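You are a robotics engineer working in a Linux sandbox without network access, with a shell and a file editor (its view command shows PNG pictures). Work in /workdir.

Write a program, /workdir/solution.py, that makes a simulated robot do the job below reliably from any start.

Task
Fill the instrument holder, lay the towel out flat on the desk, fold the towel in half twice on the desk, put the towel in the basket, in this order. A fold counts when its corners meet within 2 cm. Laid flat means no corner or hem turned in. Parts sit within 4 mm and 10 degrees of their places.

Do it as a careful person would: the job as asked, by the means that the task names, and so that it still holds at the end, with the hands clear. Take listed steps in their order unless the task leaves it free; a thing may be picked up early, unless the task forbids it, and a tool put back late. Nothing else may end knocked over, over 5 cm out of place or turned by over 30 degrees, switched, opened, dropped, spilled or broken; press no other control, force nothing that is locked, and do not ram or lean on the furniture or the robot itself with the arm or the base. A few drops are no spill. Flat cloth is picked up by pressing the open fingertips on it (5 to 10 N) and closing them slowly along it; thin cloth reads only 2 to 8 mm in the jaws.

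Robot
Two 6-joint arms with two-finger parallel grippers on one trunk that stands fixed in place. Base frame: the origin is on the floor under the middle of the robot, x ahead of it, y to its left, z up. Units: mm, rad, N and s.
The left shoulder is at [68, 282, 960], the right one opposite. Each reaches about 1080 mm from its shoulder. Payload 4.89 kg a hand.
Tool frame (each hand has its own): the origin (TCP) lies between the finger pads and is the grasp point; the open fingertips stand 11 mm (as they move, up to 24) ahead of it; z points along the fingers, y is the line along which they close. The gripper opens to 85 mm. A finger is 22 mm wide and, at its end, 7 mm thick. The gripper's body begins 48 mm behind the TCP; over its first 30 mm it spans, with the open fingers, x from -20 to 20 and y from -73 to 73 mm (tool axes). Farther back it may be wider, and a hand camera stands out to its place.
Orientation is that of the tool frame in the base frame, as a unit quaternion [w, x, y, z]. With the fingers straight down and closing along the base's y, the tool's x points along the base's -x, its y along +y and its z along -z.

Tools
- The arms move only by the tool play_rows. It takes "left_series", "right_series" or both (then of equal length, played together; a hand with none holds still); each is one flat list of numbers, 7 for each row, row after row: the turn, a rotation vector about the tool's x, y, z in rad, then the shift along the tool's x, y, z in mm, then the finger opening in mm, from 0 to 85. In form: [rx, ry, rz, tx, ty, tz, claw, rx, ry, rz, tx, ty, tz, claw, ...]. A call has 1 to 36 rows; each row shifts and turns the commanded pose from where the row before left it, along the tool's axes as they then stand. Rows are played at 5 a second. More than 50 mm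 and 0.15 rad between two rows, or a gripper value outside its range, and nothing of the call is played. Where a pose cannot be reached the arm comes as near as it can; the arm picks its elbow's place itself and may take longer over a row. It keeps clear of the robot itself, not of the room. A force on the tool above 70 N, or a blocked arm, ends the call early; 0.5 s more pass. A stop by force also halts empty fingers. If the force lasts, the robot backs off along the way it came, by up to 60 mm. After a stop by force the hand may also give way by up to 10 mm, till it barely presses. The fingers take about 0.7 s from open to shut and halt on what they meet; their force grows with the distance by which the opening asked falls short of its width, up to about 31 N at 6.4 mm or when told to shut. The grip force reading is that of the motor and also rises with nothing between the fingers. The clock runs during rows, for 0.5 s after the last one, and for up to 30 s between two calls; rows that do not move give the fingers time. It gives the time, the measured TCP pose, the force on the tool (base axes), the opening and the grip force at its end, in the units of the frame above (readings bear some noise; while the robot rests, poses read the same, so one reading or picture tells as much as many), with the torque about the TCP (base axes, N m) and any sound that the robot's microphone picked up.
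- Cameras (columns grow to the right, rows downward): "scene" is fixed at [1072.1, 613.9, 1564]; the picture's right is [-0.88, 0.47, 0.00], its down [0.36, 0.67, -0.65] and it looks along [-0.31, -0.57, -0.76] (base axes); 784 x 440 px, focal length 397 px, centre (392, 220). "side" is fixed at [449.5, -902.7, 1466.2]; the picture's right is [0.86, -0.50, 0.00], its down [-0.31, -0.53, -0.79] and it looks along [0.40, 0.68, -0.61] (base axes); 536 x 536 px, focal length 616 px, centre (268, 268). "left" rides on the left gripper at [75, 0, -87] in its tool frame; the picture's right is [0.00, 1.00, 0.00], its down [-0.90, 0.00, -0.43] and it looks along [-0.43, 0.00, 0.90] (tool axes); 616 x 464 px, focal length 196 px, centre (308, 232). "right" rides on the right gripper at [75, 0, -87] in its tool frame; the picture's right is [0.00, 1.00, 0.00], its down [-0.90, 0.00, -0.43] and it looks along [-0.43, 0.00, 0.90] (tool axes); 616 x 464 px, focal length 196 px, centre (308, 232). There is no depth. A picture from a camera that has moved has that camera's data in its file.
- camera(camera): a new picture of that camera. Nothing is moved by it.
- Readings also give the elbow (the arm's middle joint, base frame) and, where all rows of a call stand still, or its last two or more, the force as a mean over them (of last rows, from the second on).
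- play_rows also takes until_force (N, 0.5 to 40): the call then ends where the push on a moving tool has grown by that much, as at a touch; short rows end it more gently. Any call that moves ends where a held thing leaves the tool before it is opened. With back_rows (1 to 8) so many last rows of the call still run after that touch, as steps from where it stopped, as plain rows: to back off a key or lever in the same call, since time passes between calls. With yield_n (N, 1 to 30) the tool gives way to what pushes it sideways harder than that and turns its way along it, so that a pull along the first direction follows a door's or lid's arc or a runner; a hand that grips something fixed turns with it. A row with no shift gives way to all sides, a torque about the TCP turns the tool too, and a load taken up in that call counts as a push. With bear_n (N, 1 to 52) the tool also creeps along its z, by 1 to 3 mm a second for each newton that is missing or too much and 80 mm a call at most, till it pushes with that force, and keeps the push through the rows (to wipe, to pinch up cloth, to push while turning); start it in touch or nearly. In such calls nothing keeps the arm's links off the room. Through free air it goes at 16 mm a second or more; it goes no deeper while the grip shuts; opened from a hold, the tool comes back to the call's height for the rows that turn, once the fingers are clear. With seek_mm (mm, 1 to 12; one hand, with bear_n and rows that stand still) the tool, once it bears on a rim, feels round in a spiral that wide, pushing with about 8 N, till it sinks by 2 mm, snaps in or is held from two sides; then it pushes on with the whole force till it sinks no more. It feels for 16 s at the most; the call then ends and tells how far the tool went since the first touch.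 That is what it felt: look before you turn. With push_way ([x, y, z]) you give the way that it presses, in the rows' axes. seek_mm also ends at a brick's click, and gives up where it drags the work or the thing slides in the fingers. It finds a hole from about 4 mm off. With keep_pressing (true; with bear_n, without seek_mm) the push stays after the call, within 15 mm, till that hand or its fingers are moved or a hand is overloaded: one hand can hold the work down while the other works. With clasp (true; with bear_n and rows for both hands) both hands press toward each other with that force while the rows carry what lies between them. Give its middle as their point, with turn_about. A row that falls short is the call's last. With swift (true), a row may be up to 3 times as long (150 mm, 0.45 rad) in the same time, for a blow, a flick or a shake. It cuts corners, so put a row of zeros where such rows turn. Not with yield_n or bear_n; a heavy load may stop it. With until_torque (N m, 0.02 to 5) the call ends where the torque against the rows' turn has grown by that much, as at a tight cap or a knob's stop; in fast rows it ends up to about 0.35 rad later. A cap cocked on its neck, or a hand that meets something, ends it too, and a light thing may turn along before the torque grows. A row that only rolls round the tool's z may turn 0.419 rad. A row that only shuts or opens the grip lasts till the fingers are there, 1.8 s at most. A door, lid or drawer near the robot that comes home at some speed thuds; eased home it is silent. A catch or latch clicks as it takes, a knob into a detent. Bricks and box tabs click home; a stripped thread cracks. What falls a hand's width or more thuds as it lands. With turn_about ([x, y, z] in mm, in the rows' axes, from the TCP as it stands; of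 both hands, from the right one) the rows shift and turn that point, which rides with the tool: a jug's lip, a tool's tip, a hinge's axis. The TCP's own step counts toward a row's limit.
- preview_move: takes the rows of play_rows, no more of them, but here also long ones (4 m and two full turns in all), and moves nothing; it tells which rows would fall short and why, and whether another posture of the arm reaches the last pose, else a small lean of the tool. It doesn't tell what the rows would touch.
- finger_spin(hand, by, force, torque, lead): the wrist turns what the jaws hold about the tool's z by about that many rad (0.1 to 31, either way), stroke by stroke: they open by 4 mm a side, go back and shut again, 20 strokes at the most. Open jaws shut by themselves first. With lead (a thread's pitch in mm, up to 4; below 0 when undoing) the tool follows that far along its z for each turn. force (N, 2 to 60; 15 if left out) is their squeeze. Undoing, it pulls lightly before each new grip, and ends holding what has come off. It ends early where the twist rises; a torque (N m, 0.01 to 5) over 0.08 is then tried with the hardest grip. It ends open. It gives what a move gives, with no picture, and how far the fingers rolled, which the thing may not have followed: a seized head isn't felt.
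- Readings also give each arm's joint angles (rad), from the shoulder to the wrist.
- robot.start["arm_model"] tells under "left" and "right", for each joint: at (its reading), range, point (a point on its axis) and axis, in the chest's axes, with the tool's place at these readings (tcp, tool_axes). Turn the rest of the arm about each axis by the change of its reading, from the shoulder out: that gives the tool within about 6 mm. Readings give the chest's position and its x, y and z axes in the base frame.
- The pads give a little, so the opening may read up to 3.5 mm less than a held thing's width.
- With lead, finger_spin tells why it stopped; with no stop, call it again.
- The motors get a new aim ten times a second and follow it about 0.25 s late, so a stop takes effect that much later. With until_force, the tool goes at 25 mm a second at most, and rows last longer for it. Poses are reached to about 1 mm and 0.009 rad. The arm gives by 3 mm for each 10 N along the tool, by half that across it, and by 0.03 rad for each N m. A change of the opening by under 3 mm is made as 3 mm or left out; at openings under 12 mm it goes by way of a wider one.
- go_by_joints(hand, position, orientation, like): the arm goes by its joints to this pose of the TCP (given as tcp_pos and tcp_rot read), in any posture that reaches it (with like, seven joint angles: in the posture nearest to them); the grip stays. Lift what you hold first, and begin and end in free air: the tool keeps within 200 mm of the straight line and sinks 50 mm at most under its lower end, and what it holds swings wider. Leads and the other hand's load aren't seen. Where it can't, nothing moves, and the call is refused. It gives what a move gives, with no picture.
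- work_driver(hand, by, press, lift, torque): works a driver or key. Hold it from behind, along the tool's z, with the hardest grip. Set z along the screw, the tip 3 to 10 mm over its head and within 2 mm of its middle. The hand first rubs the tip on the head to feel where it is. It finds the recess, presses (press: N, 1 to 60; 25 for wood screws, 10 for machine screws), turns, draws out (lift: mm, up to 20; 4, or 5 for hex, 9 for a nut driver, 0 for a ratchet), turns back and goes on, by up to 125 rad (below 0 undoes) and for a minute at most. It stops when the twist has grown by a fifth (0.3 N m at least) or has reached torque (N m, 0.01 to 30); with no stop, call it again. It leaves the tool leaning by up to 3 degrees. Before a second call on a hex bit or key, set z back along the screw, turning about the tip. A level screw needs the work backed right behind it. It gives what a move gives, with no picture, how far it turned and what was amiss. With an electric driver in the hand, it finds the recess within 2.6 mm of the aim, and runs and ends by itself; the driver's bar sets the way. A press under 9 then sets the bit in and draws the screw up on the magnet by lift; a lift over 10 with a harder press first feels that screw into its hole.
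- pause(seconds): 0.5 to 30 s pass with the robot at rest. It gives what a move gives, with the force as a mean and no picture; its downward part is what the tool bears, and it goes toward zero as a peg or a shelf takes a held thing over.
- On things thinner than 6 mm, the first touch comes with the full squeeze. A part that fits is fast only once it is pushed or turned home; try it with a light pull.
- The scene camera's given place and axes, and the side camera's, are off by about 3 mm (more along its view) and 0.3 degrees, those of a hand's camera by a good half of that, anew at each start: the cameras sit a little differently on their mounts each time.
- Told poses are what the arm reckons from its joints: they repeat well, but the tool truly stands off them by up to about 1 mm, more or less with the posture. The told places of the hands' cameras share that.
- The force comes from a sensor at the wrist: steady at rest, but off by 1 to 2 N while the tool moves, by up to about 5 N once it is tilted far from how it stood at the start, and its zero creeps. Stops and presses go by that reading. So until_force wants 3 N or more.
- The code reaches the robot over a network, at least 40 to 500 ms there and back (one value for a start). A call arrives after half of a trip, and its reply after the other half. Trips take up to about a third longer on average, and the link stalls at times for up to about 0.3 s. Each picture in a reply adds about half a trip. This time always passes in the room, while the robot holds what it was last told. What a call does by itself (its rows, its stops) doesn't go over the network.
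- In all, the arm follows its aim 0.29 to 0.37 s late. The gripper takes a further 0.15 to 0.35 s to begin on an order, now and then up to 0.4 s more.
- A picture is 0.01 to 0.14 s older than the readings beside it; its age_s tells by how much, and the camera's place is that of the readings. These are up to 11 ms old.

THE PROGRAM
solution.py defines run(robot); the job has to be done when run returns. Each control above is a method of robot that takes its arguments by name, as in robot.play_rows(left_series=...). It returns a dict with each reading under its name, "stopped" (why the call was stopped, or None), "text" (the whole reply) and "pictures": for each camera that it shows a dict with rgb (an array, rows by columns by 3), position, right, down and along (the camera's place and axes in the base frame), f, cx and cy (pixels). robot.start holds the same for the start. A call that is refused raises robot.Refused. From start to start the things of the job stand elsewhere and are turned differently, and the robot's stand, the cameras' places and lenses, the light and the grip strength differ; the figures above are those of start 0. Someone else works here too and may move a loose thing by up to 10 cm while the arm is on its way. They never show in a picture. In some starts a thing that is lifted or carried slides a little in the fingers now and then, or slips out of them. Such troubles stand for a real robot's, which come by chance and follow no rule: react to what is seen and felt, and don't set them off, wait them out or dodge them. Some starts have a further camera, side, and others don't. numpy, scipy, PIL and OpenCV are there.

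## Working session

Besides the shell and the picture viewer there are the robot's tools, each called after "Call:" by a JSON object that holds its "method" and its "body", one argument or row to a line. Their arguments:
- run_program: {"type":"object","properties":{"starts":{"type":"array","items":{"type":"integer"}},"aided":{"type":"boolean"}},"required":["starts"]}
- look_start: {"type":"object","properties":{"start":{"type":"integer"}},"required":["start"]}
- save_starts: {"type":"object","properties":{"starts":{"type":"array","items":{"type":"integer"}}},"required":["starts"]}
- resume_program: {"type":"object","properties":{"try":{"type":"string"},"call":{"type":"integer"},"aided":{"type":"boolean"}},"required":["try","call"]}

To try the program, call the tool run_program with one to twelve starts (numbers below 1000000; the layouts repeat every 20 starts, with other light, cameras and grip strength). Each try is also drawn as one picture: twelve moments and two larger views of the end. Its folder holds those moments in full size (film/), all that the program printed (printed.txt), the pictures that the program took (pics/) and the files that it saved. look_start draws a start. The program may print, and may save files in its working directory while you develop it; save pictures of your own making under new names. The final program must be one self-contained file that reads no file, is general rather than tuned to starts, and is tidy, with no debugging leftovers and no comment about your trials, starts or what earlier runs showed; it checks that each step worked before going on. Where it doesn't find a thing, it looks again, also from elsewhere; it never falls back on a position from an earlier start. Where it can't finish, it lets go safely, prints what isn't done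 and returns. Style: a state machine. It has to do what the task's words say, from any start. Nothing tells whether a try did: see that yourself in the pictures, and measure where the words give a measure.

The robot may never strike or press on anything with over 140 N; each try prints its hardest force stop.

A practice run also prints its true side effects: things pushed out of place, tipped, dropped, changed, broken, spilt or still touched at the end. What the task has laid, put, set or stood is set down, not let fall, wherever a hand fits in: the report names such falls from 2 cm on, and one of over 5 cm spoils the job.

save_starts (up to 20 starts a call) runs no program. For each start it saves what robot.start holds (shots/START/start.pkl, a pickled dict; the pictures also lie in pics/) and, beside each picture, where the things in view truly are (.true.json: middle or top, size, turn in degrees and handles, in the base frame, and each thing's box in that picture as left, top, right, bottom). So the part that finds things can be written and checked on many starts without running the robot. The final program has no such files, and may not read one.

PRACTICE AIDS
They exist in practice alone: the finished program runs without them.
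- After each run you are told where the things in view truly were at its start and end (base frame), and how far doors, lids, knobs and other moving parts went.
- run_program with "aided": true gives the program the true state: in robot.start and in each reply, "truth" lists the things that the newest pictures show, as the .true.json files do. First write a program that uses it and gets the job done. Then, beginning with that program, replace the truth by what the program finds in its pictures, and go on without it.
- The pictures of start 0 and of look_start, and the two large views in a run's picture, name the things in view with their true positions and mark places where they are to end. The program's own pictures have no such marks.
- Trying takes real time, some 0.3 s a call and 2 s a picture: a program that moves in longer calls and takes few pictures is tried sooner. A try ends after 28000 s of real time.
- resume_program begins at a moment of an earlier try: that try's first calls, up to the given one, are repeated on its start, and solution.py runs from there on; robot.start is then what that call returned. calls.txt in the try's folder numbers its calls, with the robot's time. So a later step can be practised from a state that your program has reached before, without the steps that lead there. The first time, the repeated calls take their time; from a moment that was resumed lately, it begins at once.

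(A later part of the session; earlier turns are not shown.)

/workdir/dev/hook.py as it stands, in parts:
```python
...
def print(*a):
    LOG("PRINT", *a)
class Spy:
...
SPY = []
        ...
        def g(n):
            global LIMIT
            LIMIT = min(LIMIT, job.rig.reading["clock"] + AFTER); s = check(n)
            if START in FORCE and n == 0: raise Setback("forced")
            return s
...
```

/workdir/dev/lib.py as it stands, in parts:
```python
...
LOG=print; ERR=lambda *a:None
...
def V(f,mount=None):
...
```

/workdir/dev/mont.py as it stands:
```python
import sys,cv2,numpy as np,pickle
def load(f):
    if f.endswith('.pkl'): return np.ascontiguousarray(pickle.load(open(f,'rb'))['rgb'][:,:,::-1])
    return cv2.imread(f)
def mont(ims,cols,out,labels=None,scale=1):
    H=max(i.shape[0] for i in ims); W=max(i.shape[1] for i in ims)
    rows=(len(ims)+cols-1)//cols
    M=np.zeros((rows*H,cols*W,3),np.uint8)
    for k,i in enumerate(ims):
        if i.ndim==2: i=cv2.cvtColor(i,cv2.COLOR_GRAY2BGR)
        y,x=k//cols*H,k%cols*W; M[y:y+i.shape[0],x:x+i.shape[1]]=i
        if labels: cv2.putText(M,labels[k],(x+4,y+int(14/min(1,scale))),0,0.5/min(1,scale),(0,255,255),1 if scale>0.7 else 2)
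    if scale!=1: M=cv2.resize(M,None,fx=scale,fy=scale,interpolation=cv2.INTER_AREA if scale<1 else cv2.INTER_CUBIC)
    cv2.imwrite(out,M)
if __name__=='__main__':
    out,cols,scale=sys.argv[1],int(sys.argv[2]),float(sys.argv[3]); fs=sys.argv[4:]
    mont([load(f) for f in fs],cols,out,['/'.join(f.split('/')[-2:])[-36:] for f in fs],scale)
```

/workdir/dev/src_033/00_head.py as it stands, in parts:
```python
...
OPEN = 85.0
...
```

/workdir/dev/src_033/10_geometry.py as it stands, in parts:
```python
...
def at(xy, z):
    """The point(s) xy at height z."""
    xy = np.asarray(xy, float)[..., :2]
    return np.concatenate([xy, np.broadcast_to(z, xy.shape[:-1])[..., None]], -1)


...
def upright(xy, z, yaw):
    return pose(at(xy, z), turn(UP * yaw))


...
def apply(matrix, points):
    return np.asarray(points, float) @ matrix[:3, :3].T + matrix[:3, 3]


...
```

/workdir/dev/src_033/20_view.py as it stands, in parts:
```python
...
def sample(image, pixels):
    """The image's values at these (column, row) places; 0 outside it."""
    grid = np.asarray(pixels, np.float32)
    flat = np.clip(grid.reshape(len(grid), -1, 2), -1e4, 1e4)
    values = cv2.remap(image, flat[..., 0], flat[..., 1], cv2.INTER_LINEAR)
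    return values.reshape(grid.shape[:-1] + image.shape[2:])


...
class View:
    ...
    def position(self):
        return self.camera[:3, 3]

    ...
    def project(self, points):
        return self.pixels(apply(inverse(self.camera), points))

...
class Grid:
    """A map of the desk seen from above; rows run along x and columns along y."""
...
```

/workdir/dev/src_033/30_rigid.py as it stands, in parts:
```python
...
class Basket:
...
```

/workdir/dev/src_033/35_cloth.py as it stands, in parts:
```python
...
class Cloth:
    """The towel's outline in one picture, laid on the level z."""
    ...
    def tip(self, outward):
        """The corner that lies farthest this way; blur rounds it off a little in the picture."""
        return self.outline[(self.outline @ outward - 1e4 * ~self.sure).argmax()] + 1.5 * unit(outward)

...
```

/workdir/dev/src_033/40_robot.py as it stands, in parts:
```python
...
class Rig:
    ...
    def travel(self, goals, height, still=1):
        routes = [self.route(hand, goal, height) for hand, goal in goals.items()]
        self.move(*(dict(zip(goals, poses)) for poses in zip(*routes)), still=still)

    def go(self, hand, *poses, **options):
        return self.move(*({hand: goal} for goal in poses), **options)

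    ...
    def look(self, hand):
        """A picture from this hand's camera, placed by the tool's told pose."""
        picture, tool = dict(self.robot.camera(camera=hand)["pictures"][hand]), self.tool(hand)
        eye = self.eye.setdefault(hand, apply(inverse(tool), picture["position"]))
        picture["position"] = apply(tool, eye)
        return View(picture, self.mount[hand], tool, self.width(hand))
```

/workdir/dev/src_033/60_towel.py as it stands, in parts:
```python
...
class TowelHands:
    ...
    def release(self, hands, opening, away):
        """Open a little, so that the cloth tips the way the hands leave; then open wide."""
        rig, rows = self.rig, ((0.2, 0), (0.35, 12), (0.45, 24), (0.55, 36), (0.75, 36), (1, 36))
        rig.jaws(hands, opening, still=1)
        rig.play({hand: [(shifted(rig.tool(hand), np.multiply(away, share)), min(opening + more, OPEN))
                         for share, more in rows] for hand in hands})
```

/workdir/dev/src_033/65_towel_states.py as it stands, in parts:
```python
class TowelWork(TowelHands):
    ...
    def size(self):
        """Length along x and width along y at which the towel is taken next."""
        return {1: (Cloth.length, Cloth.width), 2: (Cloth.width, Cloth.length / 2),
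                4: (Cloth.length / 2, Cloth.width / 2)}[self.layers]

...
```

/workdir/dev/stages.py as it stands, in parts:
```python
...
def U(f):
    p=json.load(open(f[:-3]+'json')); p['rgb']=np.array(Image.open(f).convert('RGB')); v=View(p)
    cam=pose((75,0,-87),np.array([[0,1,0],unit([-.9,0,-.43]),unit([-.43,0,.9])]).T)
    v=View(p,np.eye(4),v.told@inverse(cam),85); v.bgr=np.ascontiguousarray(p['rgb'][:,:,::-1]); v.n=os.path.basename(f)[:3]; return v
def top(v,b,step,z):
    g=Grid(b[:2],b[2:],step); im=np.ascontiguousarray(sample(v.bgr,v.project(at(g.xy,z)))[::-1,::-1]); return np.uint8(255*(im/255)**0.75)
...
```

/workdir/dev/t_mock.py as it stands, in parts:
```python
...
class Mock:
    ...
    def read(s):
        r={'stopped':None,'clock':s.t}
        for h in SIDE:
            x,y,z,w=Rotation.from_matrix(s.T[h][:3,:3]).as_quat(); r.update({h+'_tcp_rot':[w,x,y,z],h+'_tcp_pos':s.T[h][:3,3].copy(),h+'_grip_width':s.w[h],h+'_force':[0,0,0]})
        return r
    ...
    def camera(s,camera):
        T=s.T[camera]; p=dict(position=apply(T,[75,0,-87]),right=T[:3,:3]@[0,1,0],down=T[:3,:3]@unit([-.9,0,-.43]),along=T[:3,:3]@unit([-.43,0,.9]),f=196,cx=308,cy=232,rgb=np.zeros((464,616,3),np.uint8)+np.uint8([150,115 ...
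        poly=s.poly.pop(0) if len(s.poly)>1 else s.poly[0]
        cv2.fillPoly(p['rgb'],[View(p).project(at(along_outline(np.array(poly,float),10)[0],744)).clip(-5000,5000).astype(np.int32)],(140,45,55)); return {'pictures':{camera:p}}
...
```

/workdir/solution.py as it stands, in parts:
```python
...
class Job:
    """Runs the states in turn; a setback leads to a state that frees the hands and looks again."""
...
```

View /workdir/v/a.png

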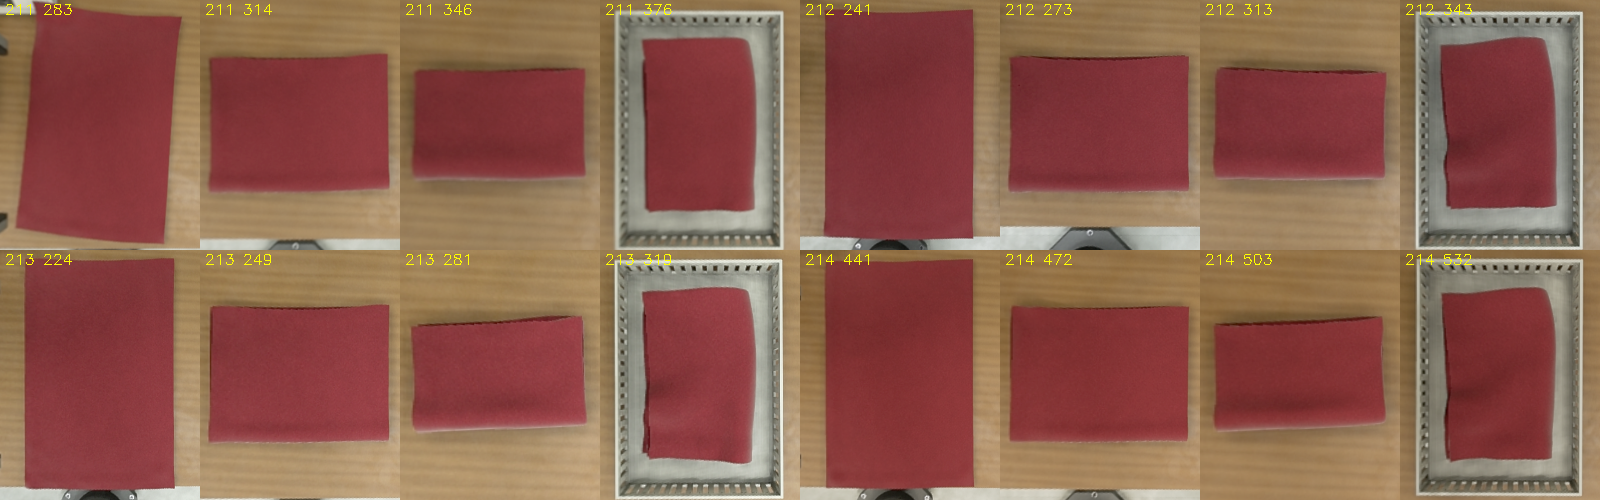

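```bash
cd /workdir; python3 dev/stages.py runs/033_start215 runs/033_start217 runs/033_start218 runs/033_start219 runs/033_start222 runs/033_start227 runs/033_start236
```

```text
215 299x463 230x304 151x236 154x235 missing [1. 3. 5. 5.] stray 7 min x 598
217 301x471 231x305 153x238 156x238 missing [1. 1. 3. 0.] stray 8 min x 593
218 301x471 232x307 152x236 154x237 missing [1. 2. 3. 2.] stray 10 min x 594
219 302x466 230x306 152x236 156x237 missing [0. 2. 7. 1.] stray 6 min x 594
222 300x469 231x305 152x237 157x236 missing [1. 3. 2. 1.] stray 11 min x 588
227 295x457 226x301 145x235 150x229 missing [1. 3. 3. 2.] stray 8 min x 600
236 298x464 229x302 150x233 153x237 missing [1. 2. 3. 1.] stray 12 min x 593
```

View /workdir/v/a.png

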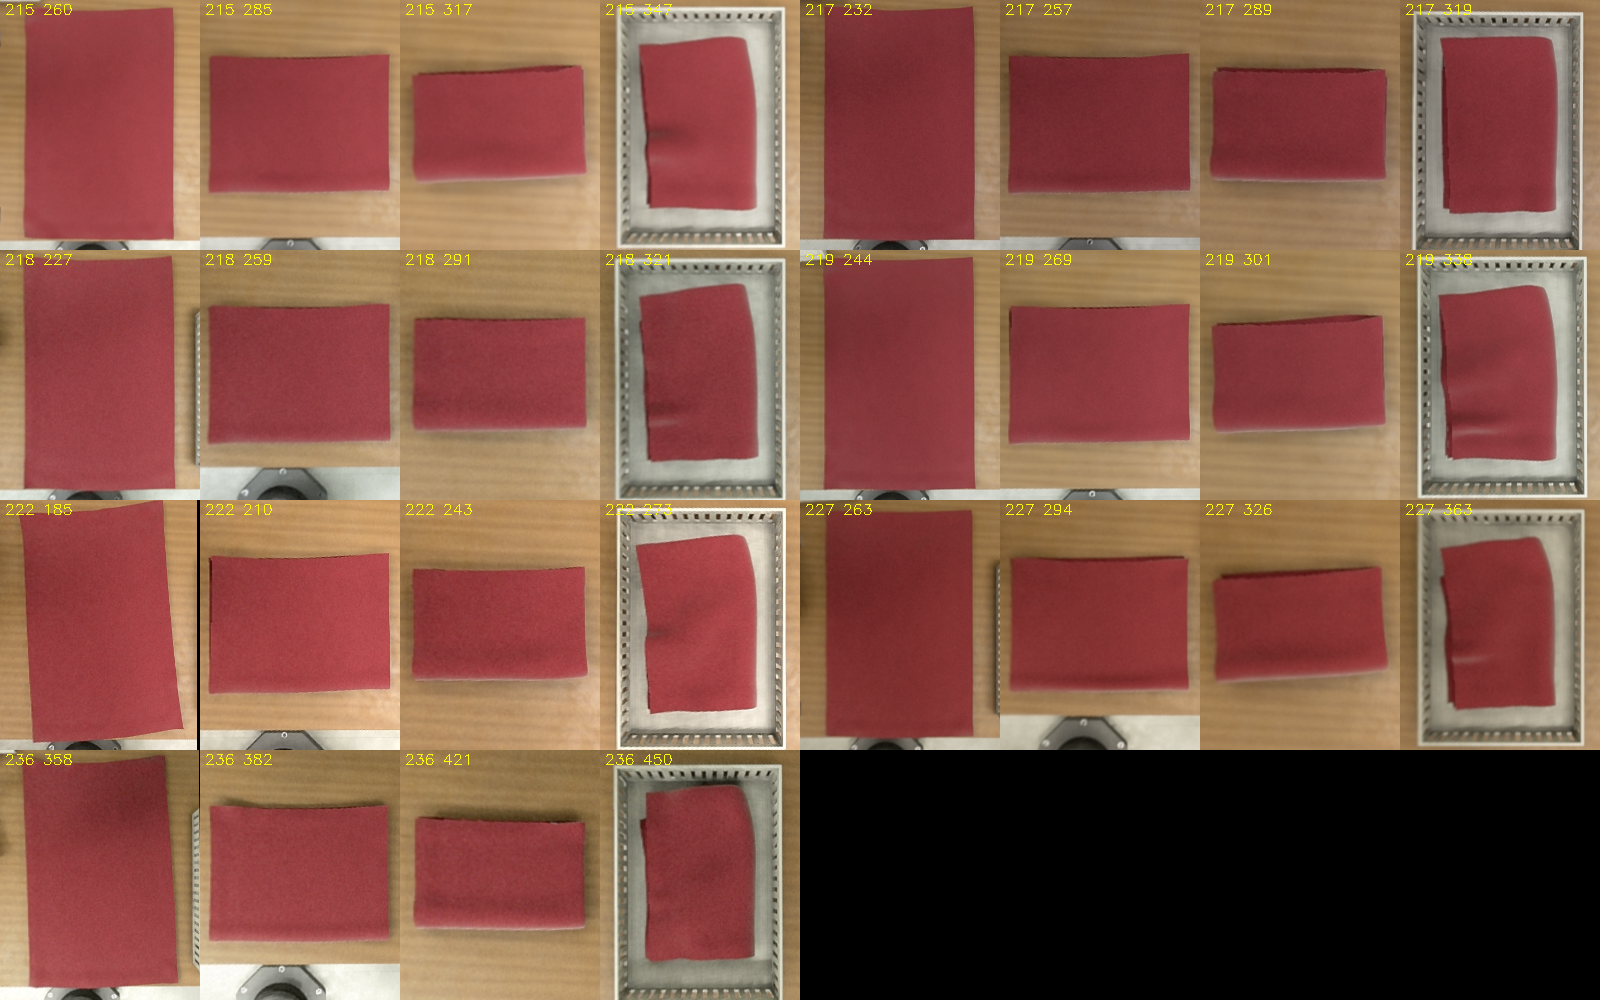

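```bash
cd /workdir; cat > dev/bk.py <<'E'
import sys
args=sys.argv[1:]; sys.argv=sys.argv[:1]
src=open('/workdir/dev/stages.py').read().split("if __name__")[0]; exec(src)
ims=[];lab=[]
for d in args:
    fs=sorted(glob.glob(d+'/pics/*_right.png'))
    v=U(fs[-1]); c=Cloth(v,757); m=c.middle
    ims.append(top(v,(m[0]-140,m[1]-110,m[0]+140,m[1]+110),0.56,757)); lab.append(d[-3:]+' '+v.n)
mont(ims,4,'/workdir/v/a.png',lab)
E
python3 dev/bk.py runs/033_start227 runs/033_start236 runs/033_start218 runs/033_start215; ls runs/033_start236/film; cat runs/033_start236/printed.txt runs/033_start227/printed.txt
```

```text
00_0s.png
01_43s.png
02_90s.png
03_114s.png
04_161s.png
05_230s.png
06_323s.png
07_451s.png
08_623s.png
09_730s.png
10_862s.png
11_956s.png
Done: the holder is filled and the folded towel lies in the basket.
Done: the holder is filled and the folded towel lies in the basket.
```

View /workdir/v/a.png

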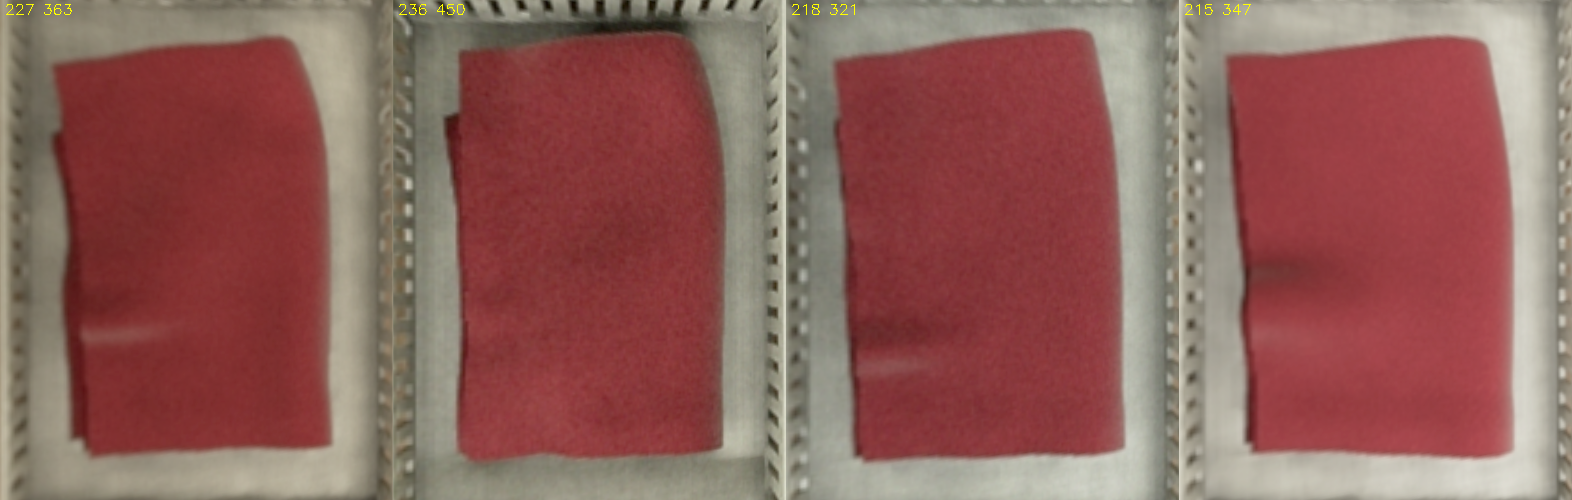

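```bash
cd /workdir; ls runs | tail -32; for d in runs/02[7-9]* runs/03[0-2]*; do echo == $d; grep -n -A8 "^WAY\|^def WAY" $d/solution.py | head -14; head -3 $d/calls.txt | cut -c1-150; wc -l $d/calls.txt; done
```

```text
025_start121
025_start123
026_start200
026_start201
026_start202
026_start203
026_start204
026_start205
026_start206
026_start207
026_start208
026_start209
026_start210
026_start216
027_start207
028_start207
029_start207
030_start207
031_start207
032_start207
033_start211
033_start212
033_start213
033_start214
033_start215
033_start217
033_start218
033_start219
033_start222
033_start225
033_start227
033_start236
== runs/027_start207
1 3.1 s play_rows
2 3.3 s camera
3 6.1 s play_rows
314 runs/027_start207/calls.txt
== runs/028_start207
1 3.1 s play_rows
2 3.3 s camera
3 6.1 s play_rows
303 runs/028_start207/calls.txt
== runs/029_start207
2037:WAY = lambda f, e, s: [(e+f+2, .35*s, f+90), [(e+f+2, .35*s, f+10)], [(e+25+.45*f, .55*s, .65*f, .2)], [(e+25+.15*f, .75*s, .3*f, .4), (e+25, s, 20, .45)], [(e, s, 20, .45)]]
1 3.1 s play_rows
2 3.3 s camera
3 6.1 s play_rows
317 runs/029_start207/calls.txt
== runs/030_start207
2036:WAY = lambda f, e, s: [(e+f+8, .35*s, f+90), [(e+f+8, .35*s, f+5)], [(e+f-30, .4*s, f-10, .1), (e+f-75, .5*s, .85*f, .25)], [(e+f-130, .6*s, .62*f, .4)], [(e+f-175, .8*s, .3*f, .45), (e, s, 20, .45)]]
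1 3.1 s play_rows
2 3.3 s camera
3 6.1 s play_rows
315 runs/030_start207/calls.txt
== runs/031_start207
2036:WAY = lambda f, e, s: [(e+f-35, .5*s, f+90, 1.2), [(e+f-35, .5*s, f, 1.2)], [(e+.45*f, .65*s, .65*f, 1.2)], [(e+.15*f, .8*s, .33*f, 1.1)], [(e, s, 20, .45)]]
1 3.1 s play_rows
2 3.3 s camera
3 6.1 s play_rows
315 runs/031_start207/calls.txt
== runs/032_start207
2036:WAY = lambda f, e, s: [(e+f-32, .45*s, f+90, 1.05), [(e+f-32, .45*s, f, 1.05), (e+.45*f, .6*s, .65*f, 1.05), (e+.15*f, .8*s, .3*f, 1.0), (e, s, 20, .5)]]
1 3.1 s play_rows
2 3.3 s camera
3 6.1 s play_rows
306 runs/032_start207/calls.txt
```

```bash
cd /workdir; cat src/40_robot.py; cat dev/build.py; cat dev/res.py; cat dev/seq.py; tail -22 runs/033_start227/calls.txt | cut -c1-200
```

```text
# ------------------------------------------------------------------------- the controls

class Rig:
    """The robot's controls, in terms of poses in the base frame."""

    def __init__(self, robot):
        self.robot, self.reading = robot, robot.start
        self.arms = {hand: Arm(robot.start, hand) for hand in SIDE}
        self.claw = {hand: OPEN for hand in SIDE}        # the opening that the next rows ask for
        self.mount = {hand: np.eye(4) for hand in SIDE}  # how each camera sits off its told pose
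        self.eye = {}
        self.space = Space([])                           # the things that moves must keep off

    def tool(self, hand):
        w, x, y, z = self.reading[hand + "_tcp_rot"]
        return pose(self.reading[hand + "_tcp_pos"], Rotation.from_quat([x, y, z, w]).as_matrix())

    def where(self, hand):
        return self.tool(hand)[:3, 3]

    def width(self, hand):
        return self.reading[hand + "_grip_width"]

    def holds(self, hand):
        return self.claw[hand] == 0 and self.width(hand) > 1.8

    def force(self, hand):  #DBG
        return np.array(self.reading.get(hand + "_mean force", self.reading[hand + "_force"]))  #DBG

    def room(self, hand, goals):
        """The least distance of the hand and its wrist, at these poses, from the things to keep off."""
        points, arm = hand_points(self.claw[hand]), self.arms[hand]
        return min(self.space.room(np.vstack([apply(goal, points) for goal in goals])),
                   self.space.room(np.vstack([arm.wrist_joints(goal)[0] for goal in goals]), 85) - 60)

    def play(self, paths, **options):
        """Play equally long lists of (pose, opening); returns why they stopped early, if they did."""
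        for first in range(0, len(next(iter(paths.values()))), 36):
            series = {}
            for hand, path in paths.items():
                last, rows = self.tool(hand), []
                for goal, opening in path[first:first + 36]:
                    step = inverse(last) @ goal
                    rows += [*rotvec(step), *step[:3, 3], opening]
                    last, self.claw[hand] = goal, opening
                series[hand + "_series"] = [float(value) for value in rows]
            self.reading = self.robot.play_rows(**series, **options)
            if self.reading["stopped"]:
                return self.reading["stopped"]
        return None

    def leg(self, start, goal, step, swing):
        """Poses, row by row, on straight lines; where the reach runs out the fingers swing outward."""
        rows = 1
        for _ in range(8):
            paths = {hand: [self.arms[hand].leaned(blend(start[hand], goal[hand], (row + 1) / rows), 3)
                            for row in range(rows)] for hand in start}
            steps = [inverse(a) @ b for hand, path in paths.items()
                     for a, b in zip([start[hand]] + path, path)]
            size = max(max(np.linalg.norm(one[:3, 3]) / step, np.linalg.norm(rotvec(one)) / swing)
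                       for one in steps)
            if size <= 1:
                return paths
            rows = int(rows * size) + 1
            if rows > 150:
                break
        raise Setback("a place is out of reach")

    def move(self, *stations, step=45.0, swing=0.14, still=0, **options):
        """Go through stations, each of which gives a pose for one or both hands."""
        last = {hand: self.tool(hand) for station in stations for hand in station}
        paths = {hand: [] for hand in last}
        for station in stations:
            for hand, poses in self.leg(last, {**last, **station}, step, swing).items():
                paths[hand] += [(goal, self.claw[hand]) for goal in poses]
                last[hand] = poses[-1]
        for hand, path in paths.items():
            if self.room(hand, [goal for goal, _ in path]) < min(self.room(hand, [self.tool(hand)]), 0) - 8:
                raise Setback("the way of the %s hand is not free" % hand)
        stopped = self.play({hand: path + path[-1:] * still for hand, path in paths.items()}, **options)
        if stopped and ("until_force" not in options or "left the tool" in stopped):
            raise Setback("a move ended early: " + stopped)
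        return stopped

    def route(self, hand, goal, height):
        """Up, over and down to the goal; the wrist turns the way that stays within its range."""
        a, b = (at_height(end, max(height, end[2, 3])) for end in (self.tool(hand), goal))
        middle = blend(a, b, 0.5)
        rolls = [self.arms[hand].posture(station)[1] for station in (a, middle, b)]
        if abs(wrap(rolls[1] - (rolls[0] + rolls[2]) / 2)) > np.pi / 2:
            middle = pose(middle[:3, 3], turn(UP * np.pi) @ middle[:3, :3])
        return [a, middle, b, goal]

    def travel(self, goals, height, still=1):
        routes = [self.route(hand, goal, height) for hand, goal in goals.items()]
        self.move(*(dict(zip(goals, poses)) for poses in zip(*routes)), still=still)

    def go(self, hand, *poses, **options):
        return self.move(*({hand: goal} for goal in poses), **options)

    def jaws(self, hands, opening, rows=1, still=0, **options):
        """Work the fingers of these hands, over so many rows, while the arms stand."""
        paths = {}
        for hand in hands:
            openings = np.r_[np.linspace(self.width(hand), opening, rows + 1)[1:], [opening] * still]
            paths[hand] = [(self.tool(hand), value) for value in openings.clip(0, OPEN)]
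        return self.play(paths, **options)

    def rest(self, seconds=0.5):
        self.reading = self.robot.pause(seconds=seconds)

    def look(self, hand):
        """A picture from this hand's camera, placed by the tool's told pose."""
        picture, tool = dict(self.robot.camera(camera=hand)["pictures"][hand]), self.tool(hand)
        eye = self.eye.setdefault(hand, apply(inverse(tool), picture["position"]))
        picture["position"] = apply(tool, eye)
        return View(picture, self.mount[hand], tool, self.width(hand))
import sys,glob,pickle,re
"""build.py final | build.py tail.py"""
src='\n\n'.join(open(f).read() for f in sorted(glob.glob('/workdir/src/*.py')))
if sys.argv[1]=='final':
    src=''.join(l for l in src.splitlines(True) if '#DBG' not in l)
else:
    am=pickle.load(open('/workdir/shots/0/start.pkl','rb'))['arm_model']
    src+=open('/workdir/dev/hook.py').read()+'ARM_MODEL = %r\n'%(am,)
    for f in sys.argv[1:]: src+=open(f).read() if f.endswith('.py') else f+'\n'
compile(src,'s','exec'); open('/workdir/solution.py','w').write(src); print(len(src.splitlines()),'lines')
exec(open('/workdir/dev/lib.py').read())
d=sorted(glob.glob('/workdir/runs/*_start*'))[-1]; ims=[];lab=[]
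for l in open(d+'/log.txt'):
    if '_right (' in l or 'PRINT' in l: print(l.strip()[:150].replace('.0',''))
for f in sorted(glob.glob(d+'/s*scene.pkl')):
    v=V(f); c=v.project(np.array([[800.,-470,830]]))[0].astype(int); c=np.maximum(c,60)
    ims.append(cv2.resize(v.bgr[c[1]-50:c[1]+50,c[0]-60:c[0]+60],(300,250),interpolation=cv2.INTER_CUBIC)); lab.append(f[-14:-10])
for f in sorted(glob.glob(d+'/s*right.pkl')):
    v=V(f); g=Grid((620,-620),(970,-320),1.2); im=np.ascontiguousarray(sample(v.bgr,v.project(at(g.xy,755))).transpose(1,0,2)[::-1])
    ims.append(np.uint8(255*(cv2.resize(im,(300,250))/255)**0.65)); lab.append(f[-14:-10])
mont(ims,6,'/workdir/v/a.png',lab)
"""seq.py dir first last: right/left pictures between these calls"""
__name__='x'; exec(open('/workdir/dev/stages.py').read())
d=sys.argv[1]; ims=[];lab=[]
for f in sorted(glob.glob(d+'/pics/*t.png')):
    if int(sys.argv[2])<=int(os.path.basename(f)[:3])<=int(sys.argv[3]):
        v=U(f)
        try: c=Cloth(v,750)
        except Setback: continue
        a=c.area/450/298; c=Cloth(v,744 if a>.65 else 747 if a>.36 else 753 if c.middle[1]>-300 else 757)
        print(v.n,f[-9:-4],'%.2f'%a,'%.0fx%.0f'%tuple(np.sort(cv2.minAreaRect(np.float32(c.outline))[1])),end=' | ')
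        r=260 if a>.65 else 190; m=c.middle; ims.append(cv2.resize(top(v,(m[0]-r,m[1]-r,m[0]+r,m[1]+r),r/130,750),(260,260))); lab.append(d[-3:]+' '+v.n)
mont(ims,6,'/workdir/v/a.png',lab)
308 690.2 s play_rows
309 692.6 s play_rows
310 696.6 s play_rows
311 700.7 s play_rows
312 700.8 s camera
313 704.4 s play_rows
314 710.9 s play_rows
315 712.3 s play_rows
316 714.2 s play_rows
317 716.6 s play_rows
318 716.7 s camera
319 720.8 s play_rows
320 720.8 s camera
321 723.4 s play_rows
322 723.4 s camera
323 725.9 s play_rows
324 726.0 s camera
325 730.1 s play_rows
326 730.2 s camera
327 735.5 s play_rows
328 735.6 s camera
329 738.8 s play_rows
```

```bash
cd /workdir; sed -i 's#^d=sorted(glob.glob(./workdir/runs/\*_start\*.))\[-1\]#d=sys.argv[1] if sys.argv[1:] else sorted(glob.glob("/workdir/runs/*_start*"))[-1]#' dev/res.py; for n in 029 030 031; do python3 dev/res.py runs/${n}_start207; cp v/a.png v/r$n.png; done; python3 -c "
import cv2,numpy as np
a=[cv2.imread('/workdir/v/r%s.png'%n) for n in ('029','030','031')]
w=max(i.shape[1] for i in a)
cv2.imwrite('/workdir/v/a.png',np.vstack([np.pad(i,((0,0),(0,w-i.shape[1]),(0,0))) for i in a]))"; ls runs/033_start227/pics | tail -12; sed -n 290,400p runs/033_start227/calls.txt | tr '\n' ';'; cat dev/lib.py
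```

```text
#2 snap s001_right ([[902, -427, 1055], [908, -425, 1057], [916, -435, 1060], [899, -434, 1058]], 08, 1060)
#5 snap s003_right ([[903, -427, 974], [908, -425, 975], [916, -435, 978], [899, -434, 977]], 07, 978)
#8 snap s005_right ([[807, -418, 892], [812, -416, 894], [820, -426, 898], [803, -425, 894]], 0.16, 898)
#11 snap s007_right ([[715, -401, 774], [719, -399, 778], [725, -410, 784], [710, -409, 772]], 0.24, 787)
#14 snap s009_right ([[690, -401, 774], [694, -399, 778], [700, -409, 783], [685, -408, 772]], 0.25, 787)
#19 snap s011_right ([[678, -396, 754], [685, -396, 760], [686, -405, 767], [675, -402, 747]], 0.26, 780)
#21 snap s012_right ([[678, -396, 754], [685, -396, 760], [686, -405, 767], [675, -402, 747]], 0.26, 780)
#2 snap s001_right ([[908, -427, 1055], [913, -425, 1056], [921, -435, 1059], [904, -434, 1058]], 08, 1060)
#5 snap s003_right ([[909, -425, 969], [914, -423, 971], [922, -433, 973], [905, -432, 972]], 0.1, 973)
#8 snap s005_right ([[820, -421, 931], [825, -419, 934], [833, -429, 938], [816, -428, 933]], 0.14, 938)
#11 snap s007_right ([[765, -416, 883], [769, -414, 886], [776, -425, 891], [760, -424, 883]], 0.19, 891)
#14 snap s009_right ([[689, -401, 774], [694, -399, 778], [700, -409, 783], [685, -409, 773]], 0.25, 787)
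#19 snap s011_right ([[672, -401, 754], [687, -396, 759], [686, -405, 766], [669, -406, 747]], 0.26, 772)
#2 snap s001_right ([[857, -423, 1036], [856, -419, 1041], [858, -430, 1050], [854, -429, 1033]], 09, 1055)
#5 snap s003_right ([[857, -421, 946], [857, -418, 951], [859, -428, 960], [854, -427, 943]], 09, 967)
#8 snap s005_right ([[779, -417, 874], [778, -413, 879], [781, -423, 888], [776, -423, 871]], 0.17, 894)
#11 snap s007_right ([[717, -410, 810], [717, -407, 815], [720, -417, 825], [714, -418, 807]], 0.21, 829)
#14 snap s009_right ([[689, -402, 770], [692, -399, 776], [699, -409, 783], [686, -407, 770]], 0.25, 788)
#19 snap s011_right ([[684, -399, 753], [681, -399, 759], [682, -407, 767], [676, -403, 747]], 0.26, 776)
363_right.json
363_right.png
365_left.json
365_left.png
367_left.json
367_left.png
369_left.json
369_left.png
372_left.json
372_left.png
374_left.json
374_left.png
290 657.4 s play_rows;291 660.4 s play_rows;292 660.5 s camera;293 664.6 s play_rows;294 665.9 s play_rows;295 667.3 s play_rows;296 669.0 s play_rows;297 670.3 s play_rows;298 673.4 s play_rows;299 673.4 s camera;300 677.4 s play_rows;301 678.6 s play_rows;302 679.9 s play_rows;303 680.9 s play_rows;304 682.0 s play_rows;305 685.1 s play_rows;306 685.1 s camera;307 688.3 s play_rows;308 690.2 s play_rows;309 692.6 s play_rows;310 696.6 s play_rows;311 700.7 s play_rows;312 700.8 s camera;313 704.4 s play_rows;314 710.9 s play_rows;315 712.3 s play_rows;316 714.2 s play_rows;317 716.6 s play_rows;318 716.7 s camera;319 720.8 s play_rows;320 720.8 s camera;321 723.4 s play_rows;322 723.4 s camera;323 725.9 s play_rows;324 726.0 s camera;325 730.1 s play_rows;326 730.2 s camera;327 735.5 s play_rows;328 735.6 s camera;329 738.8 s play_rows;import sys,glob,pickle,time,json,os
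sys.path.insert(0,'/workdir/dev')
from mont import mont,load
LOG=print; ERR=lambda *a:None
for _f in sorted(glob.glob('/workdir/src/*.py')): exec(compile(open(_f).read(),_f,'exec'))
np.set_printoptions(precision=2,suppress=True,linewidth=170)
def P(f): return pickle.load(open(f,'rb'))
def V(f,mount=None):
    p=P(f); h=p['cam']
    if mount is None: mount=p.get('mount',np.eye(4))
    if h in SIDE:
        s=p['state']; w,x,y,z=s[h+'_tcp_rot']
        if 'mount' not in p: p['position']=np.array(s[h+'_tcp_pos'])+Rotation.from_quat([x,y,z,w]).apply([75,0,-87.1])
        v=View(p,mount,pose(s[h+'_tcp_pos'],Rotation.from_quat([x,y,z,w]).as_matrix()),s[h+'_grip_width'])
    else: v=View(p)
    v.p=p; v.truth=p.get('truth') or []; v.bgr=np.ascontiguousarray(p['rgb'][:,:,::-1]); v.file=f; return v
def tpose(t): return upright(t['centre'],t['foot_top_z'][0],np.radians(t['yaw']))
def tr(v,n): return [t for t in v.truth if t['name']==n]
def draw(v,model,T,k=3,half=70,col=(255,0,255),c=None):
    pts,_=model.edges(apply(inverse(T),v.position)); uv=v.project(apply(T,pts))
    c=np.clip(uv.mean(0) if c is None else c,half,np.array(v.bgr.shape[1::-1])-half).astype(int)
    im=cv2.resize(v.bgr[c[1]-half:c[1]+half,c[0]-half:c[0]+half],None,fx=k,fy=k,interpolation=cv2.INTER_CUBIC)
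    for q in (uv-c+half+.5)*k-.5: cv2.circle(im,tuple(int(x) for x in q.round()),0 if k<3 else 1,col,-1)
    return im
Grid.cells=lambda self,xy:((np.asarray(xy)[..., :2] - self.low) / self.step)[..., ::-1]
```

View /workdir/v/a.png

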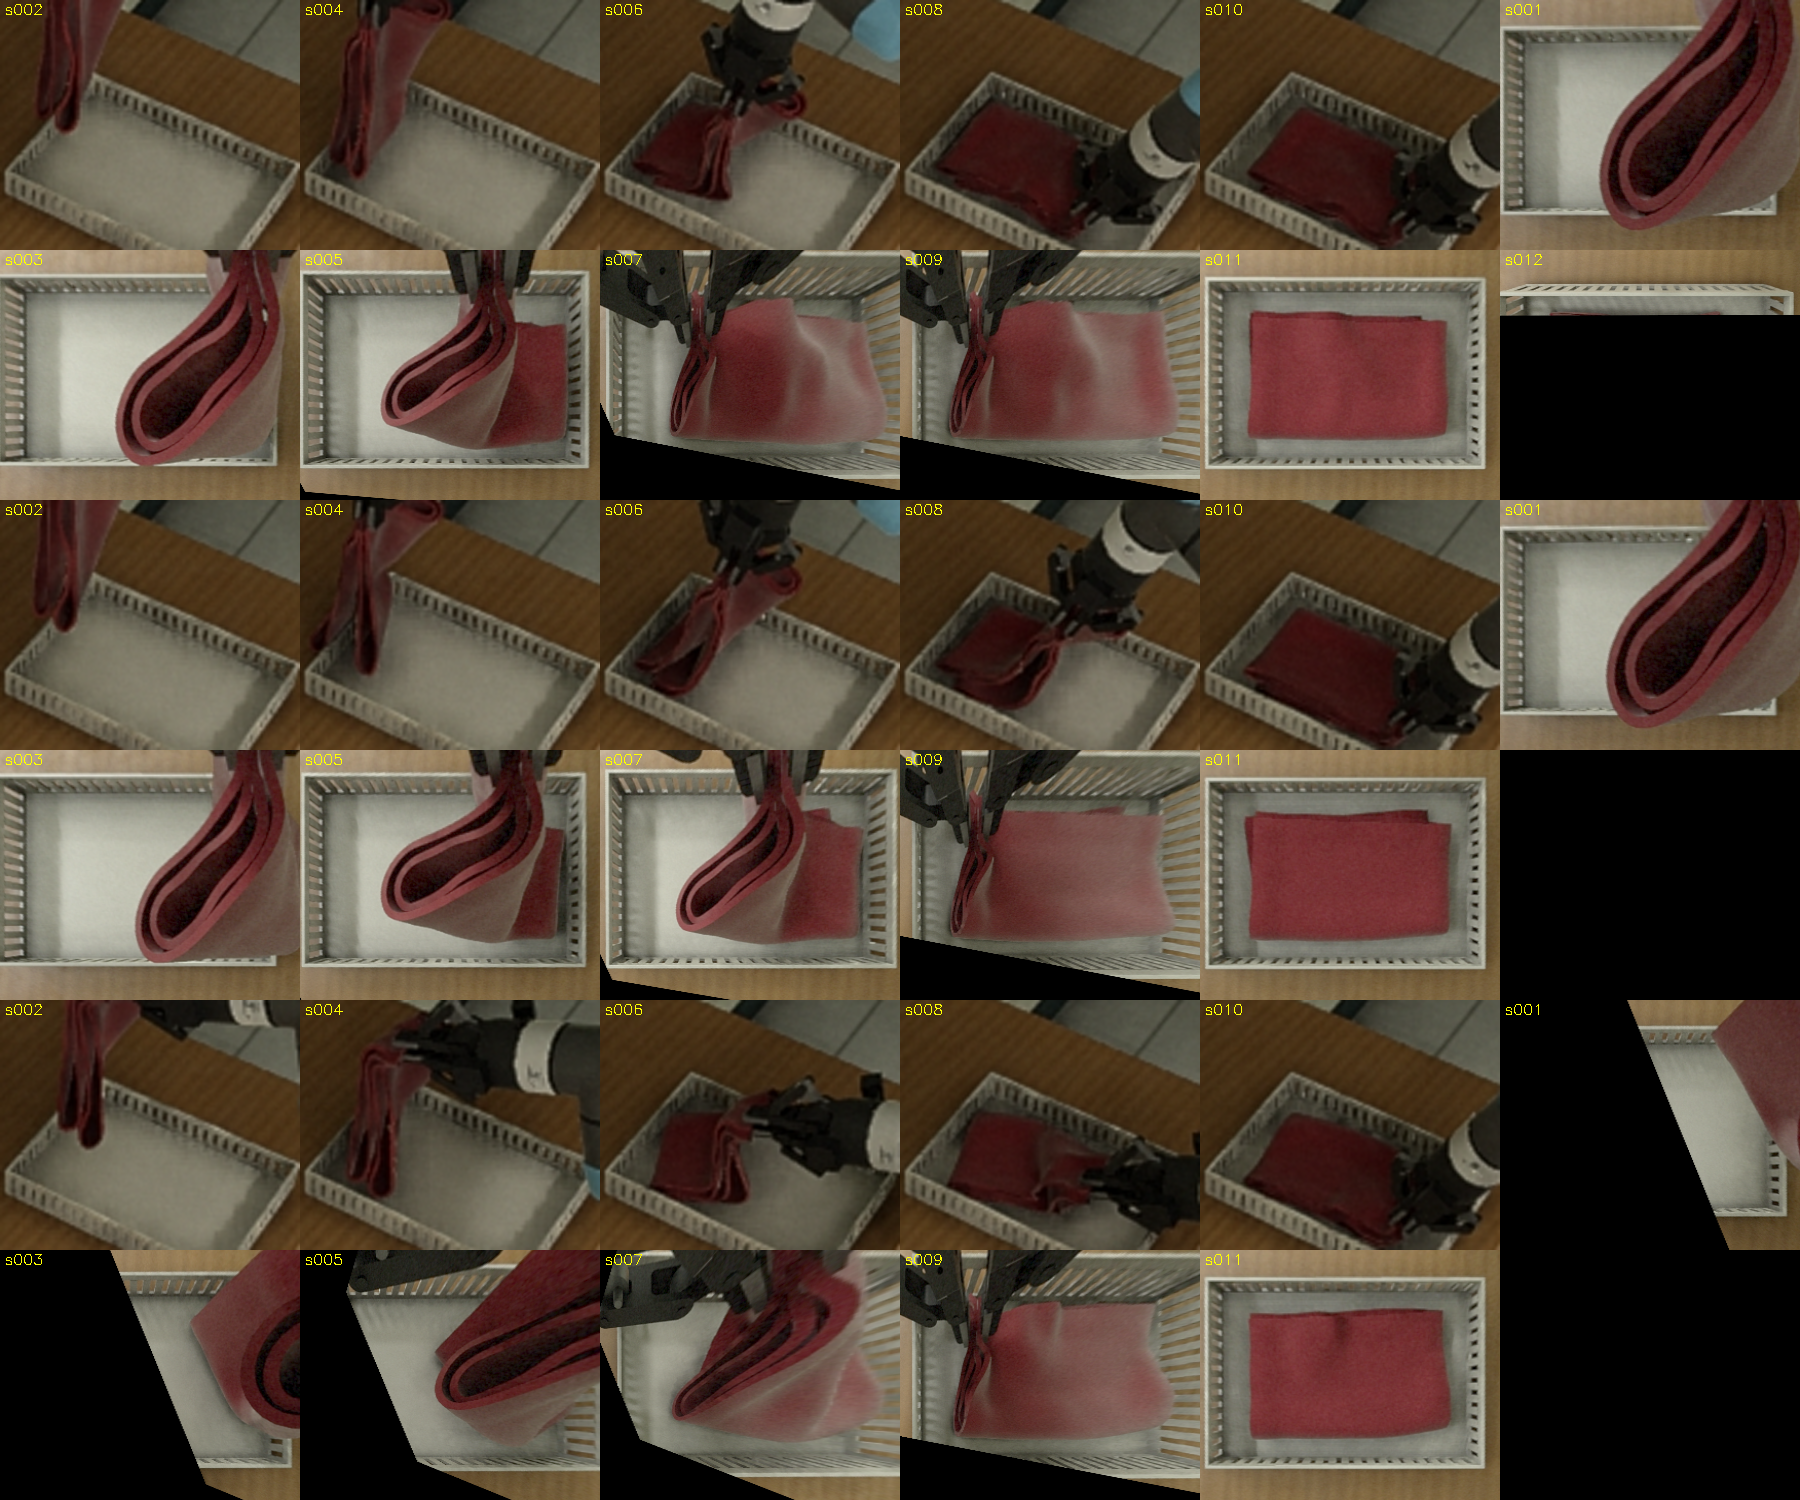

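```bash
cd /workdir
cat > dev/e27.py <<'E'
def run(robot):
    SPY.append(Spy(robot)); job = Job(SPY[0]); self, rig, desk = job.towel, job.rig, job.desk
    rig.claw["right"] = 0.0; self.layers = 4; desk.basket = upright(BASKET, 740, 0); length, width = self.size(); inset = 36
    free, side = length - self.overhangs[4], width / 2 - inset
    def over(x, y, height, lean=0.0, turned=0.0):
        return self.tip("right", apply(desk.basket, (x, y, 0)), Basket.floor + height, np.pi / 2 + turned, lean, 0.0)
    def see(): rig.look("right"); rig.robot.camera(camera="scene")
    try:
        first, *legs = WAY(free, side)
        rig.go("right", over(*first), step=25, still=3)
        for leg in legs:
            rig.go("right", *(over(*one) for one in leg), step=15, still=2); see()
        self.release(["right"], *LEAVE)
        rig.claw["right"] = OPEN
        rig.travel({"right": self.tip("right", desk.basket[:2, 3] + (0, 60), 220)}, 0); rig.look("right")
        LOG("PRINT", [(t["centre"], t["yaw"]) for t in SPY[0].truth["basket"]])
        for x in (-110, 110):
            rig.travel({"right": self.tip("right", desk.basket[:2, 3] + (x, 120), 50, lean=0.6, lean_to=-np.pi / 2)}, 0); rig.look("right")
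    except Exception: print(traceback.format_exc()[-700:])
BASKET = (790, -470)
LEAVE = (34, (15, 0, 70))
E
cat > dev/res.py <<'E'
exec(open('/workdir/dev/lib.py').read())
d=sys.argv[1] if sys.argv[1:] else sorted(glob.glob("/workdir/runs/*_start*"))[-1]; ims=[];lab=[]
L=[l.strip()[:170].replace('.0,',',') for l in open(d+'/log.txt') if '_right (' in l or 'PRINT' in l or 'Error' in l or 'Setback' in l]; print(*L[-5:-2],sep='\n')
for f in sorted(glob.glob(d+'/s*scene.pkl')):
    v=V(f); c=v.project(np.array([[740.,-450,790]]))[0].astype(int); c=np.maximum(c,60)
    ims.append(cv2.resize(v.bgr[c[1]-55:c[1]+55,c[0]-66:c[0]+66],(264,220),interpolation=cv2.INTER_CUBIC)); lab.append(f[-14:-10])
fs=sorted(glob.glob(d+'/s*right.pkl'))
for f in fs[-4:-2]:
    v=V(f); g=Grid((620,-600),(970,-300),1.2); im=np.ascontiguousarray(sample(v.bgr,v.project(at(g.xy,755))).transpose(1,0,2)[::-1])
    ims.append(cv2.resize(im,(264,220))); lab.append(f[-14:-10])
for f in fs[-2:]:
    v=V(f); x,y=v.position[:2]; g=Grid((x-66,y-115),(x+66,y-5),.5); im=np.ascontiguousarray(sample(v.bgr,v.project(at(g.xy,755))).transpose(1,0,2)[::-1])
    im=cv2.resize(im,(264,220)); cv2.line(im,(10,210),(50,210),(255,255,255),2); ims.append(im); lab.append(f[-14:-10])
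mont([np.uint8(255*(i/255)**.65) for i in ims],5 if len(ims)<11 else 6,'/workdir/v/a.png',lab)
E
cd dev; python3 build.py e27.py 'WAY = lambda f, s: [(-235, .5*s, f+90), [(-235, .5*s, 115)], [(-130, .5*s, 100, -.3)], [(-50, .5*s, 78, -.5)], [(20, .7*s, 55, -.5)], [(100, s, 20, -.25)]]'
```

```text
2045 lines
```

Call:
{"method": "resume_program", "body": {
  "try": "026_start207",
  "call": 296,
  "aided": true
}}

```text
start 207: the program ran to its end; ended at 774 s after 20 calls; force stops 0; side effects: none; picture: runs/034_start207/film.png
truly, at the start (base frame, mm): instrument holder middle [917.0, 153.0, 751.0], turned 101.0 degrees; tone block middle [822.0, 384.0, 758.0], turned -103.0 degrees; cowbell middle [723.0, 271.0, 755.0], turned -91.0 degrees; pitch pipe middle [732.0, 470.0, 752.0], turned 60.0 degrees; hand bell middle [647.0, 170.0, 786.0], turned 178.0 degrees; tube shaker middle [683.0, -23.0, 775.0], turned -113.0 degrees; tube shaker middle [782.0, -12.0, 775.0], turned -102.0 degrees; towel middle [818.0, -189.0, 763.0], its own corners [[870.0, -220.0, 743.0], [944.0, -137.0, 746.0], [847.0, -103.0, 746.0], [655.0, -240.0, 782.0]], 23% lying open; desk top [940.0, -100.0, 740.0], turned -90.0 degrees; basket top [790.0, -470.0, 744.0], turned -90.0 degrees; basket middle [790.0, -470.0, 760.0], turned -90.0 degrees
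truly, at the end (base frame, mm): instrument holder middle [917.0, 153.0, 751.0], turned 101.0 degrees; tone block middle [862.0, 104.0, 764.0], turned 100.0 degrees; cowbell middle [985.0, 112.0, 761.0], turned 101.0 degrees; pitch pipe middle [964.0, 219.0, 758.0], turned 145.0 degrees; hand bell middle [917.0, 128.0, 792.0], turned -171.0 degrees; tube shaker middle [900.0, 217.0, 781.0], turned -88.0 degrees; tube shaker middle [838.0, 206.0, 781.0], turned -91.0 degrees; towel middle [803.0, -465.0, 756.0], its own corners [[910.0, -397.0, 761.0], [918.0, -396.0, 754.0], [923.0, -406.0, 747.0], [908.0, -403.0, 770.0]], 27% lying open; desk top [940.0, -100.0, 740.0], turned -90.0 degrees; basket top [790.0, -470.0, 744.0], turned -90.0 degrees; basket middle [790.0, -470.0, 760.0], turned -90.0 degrees
```

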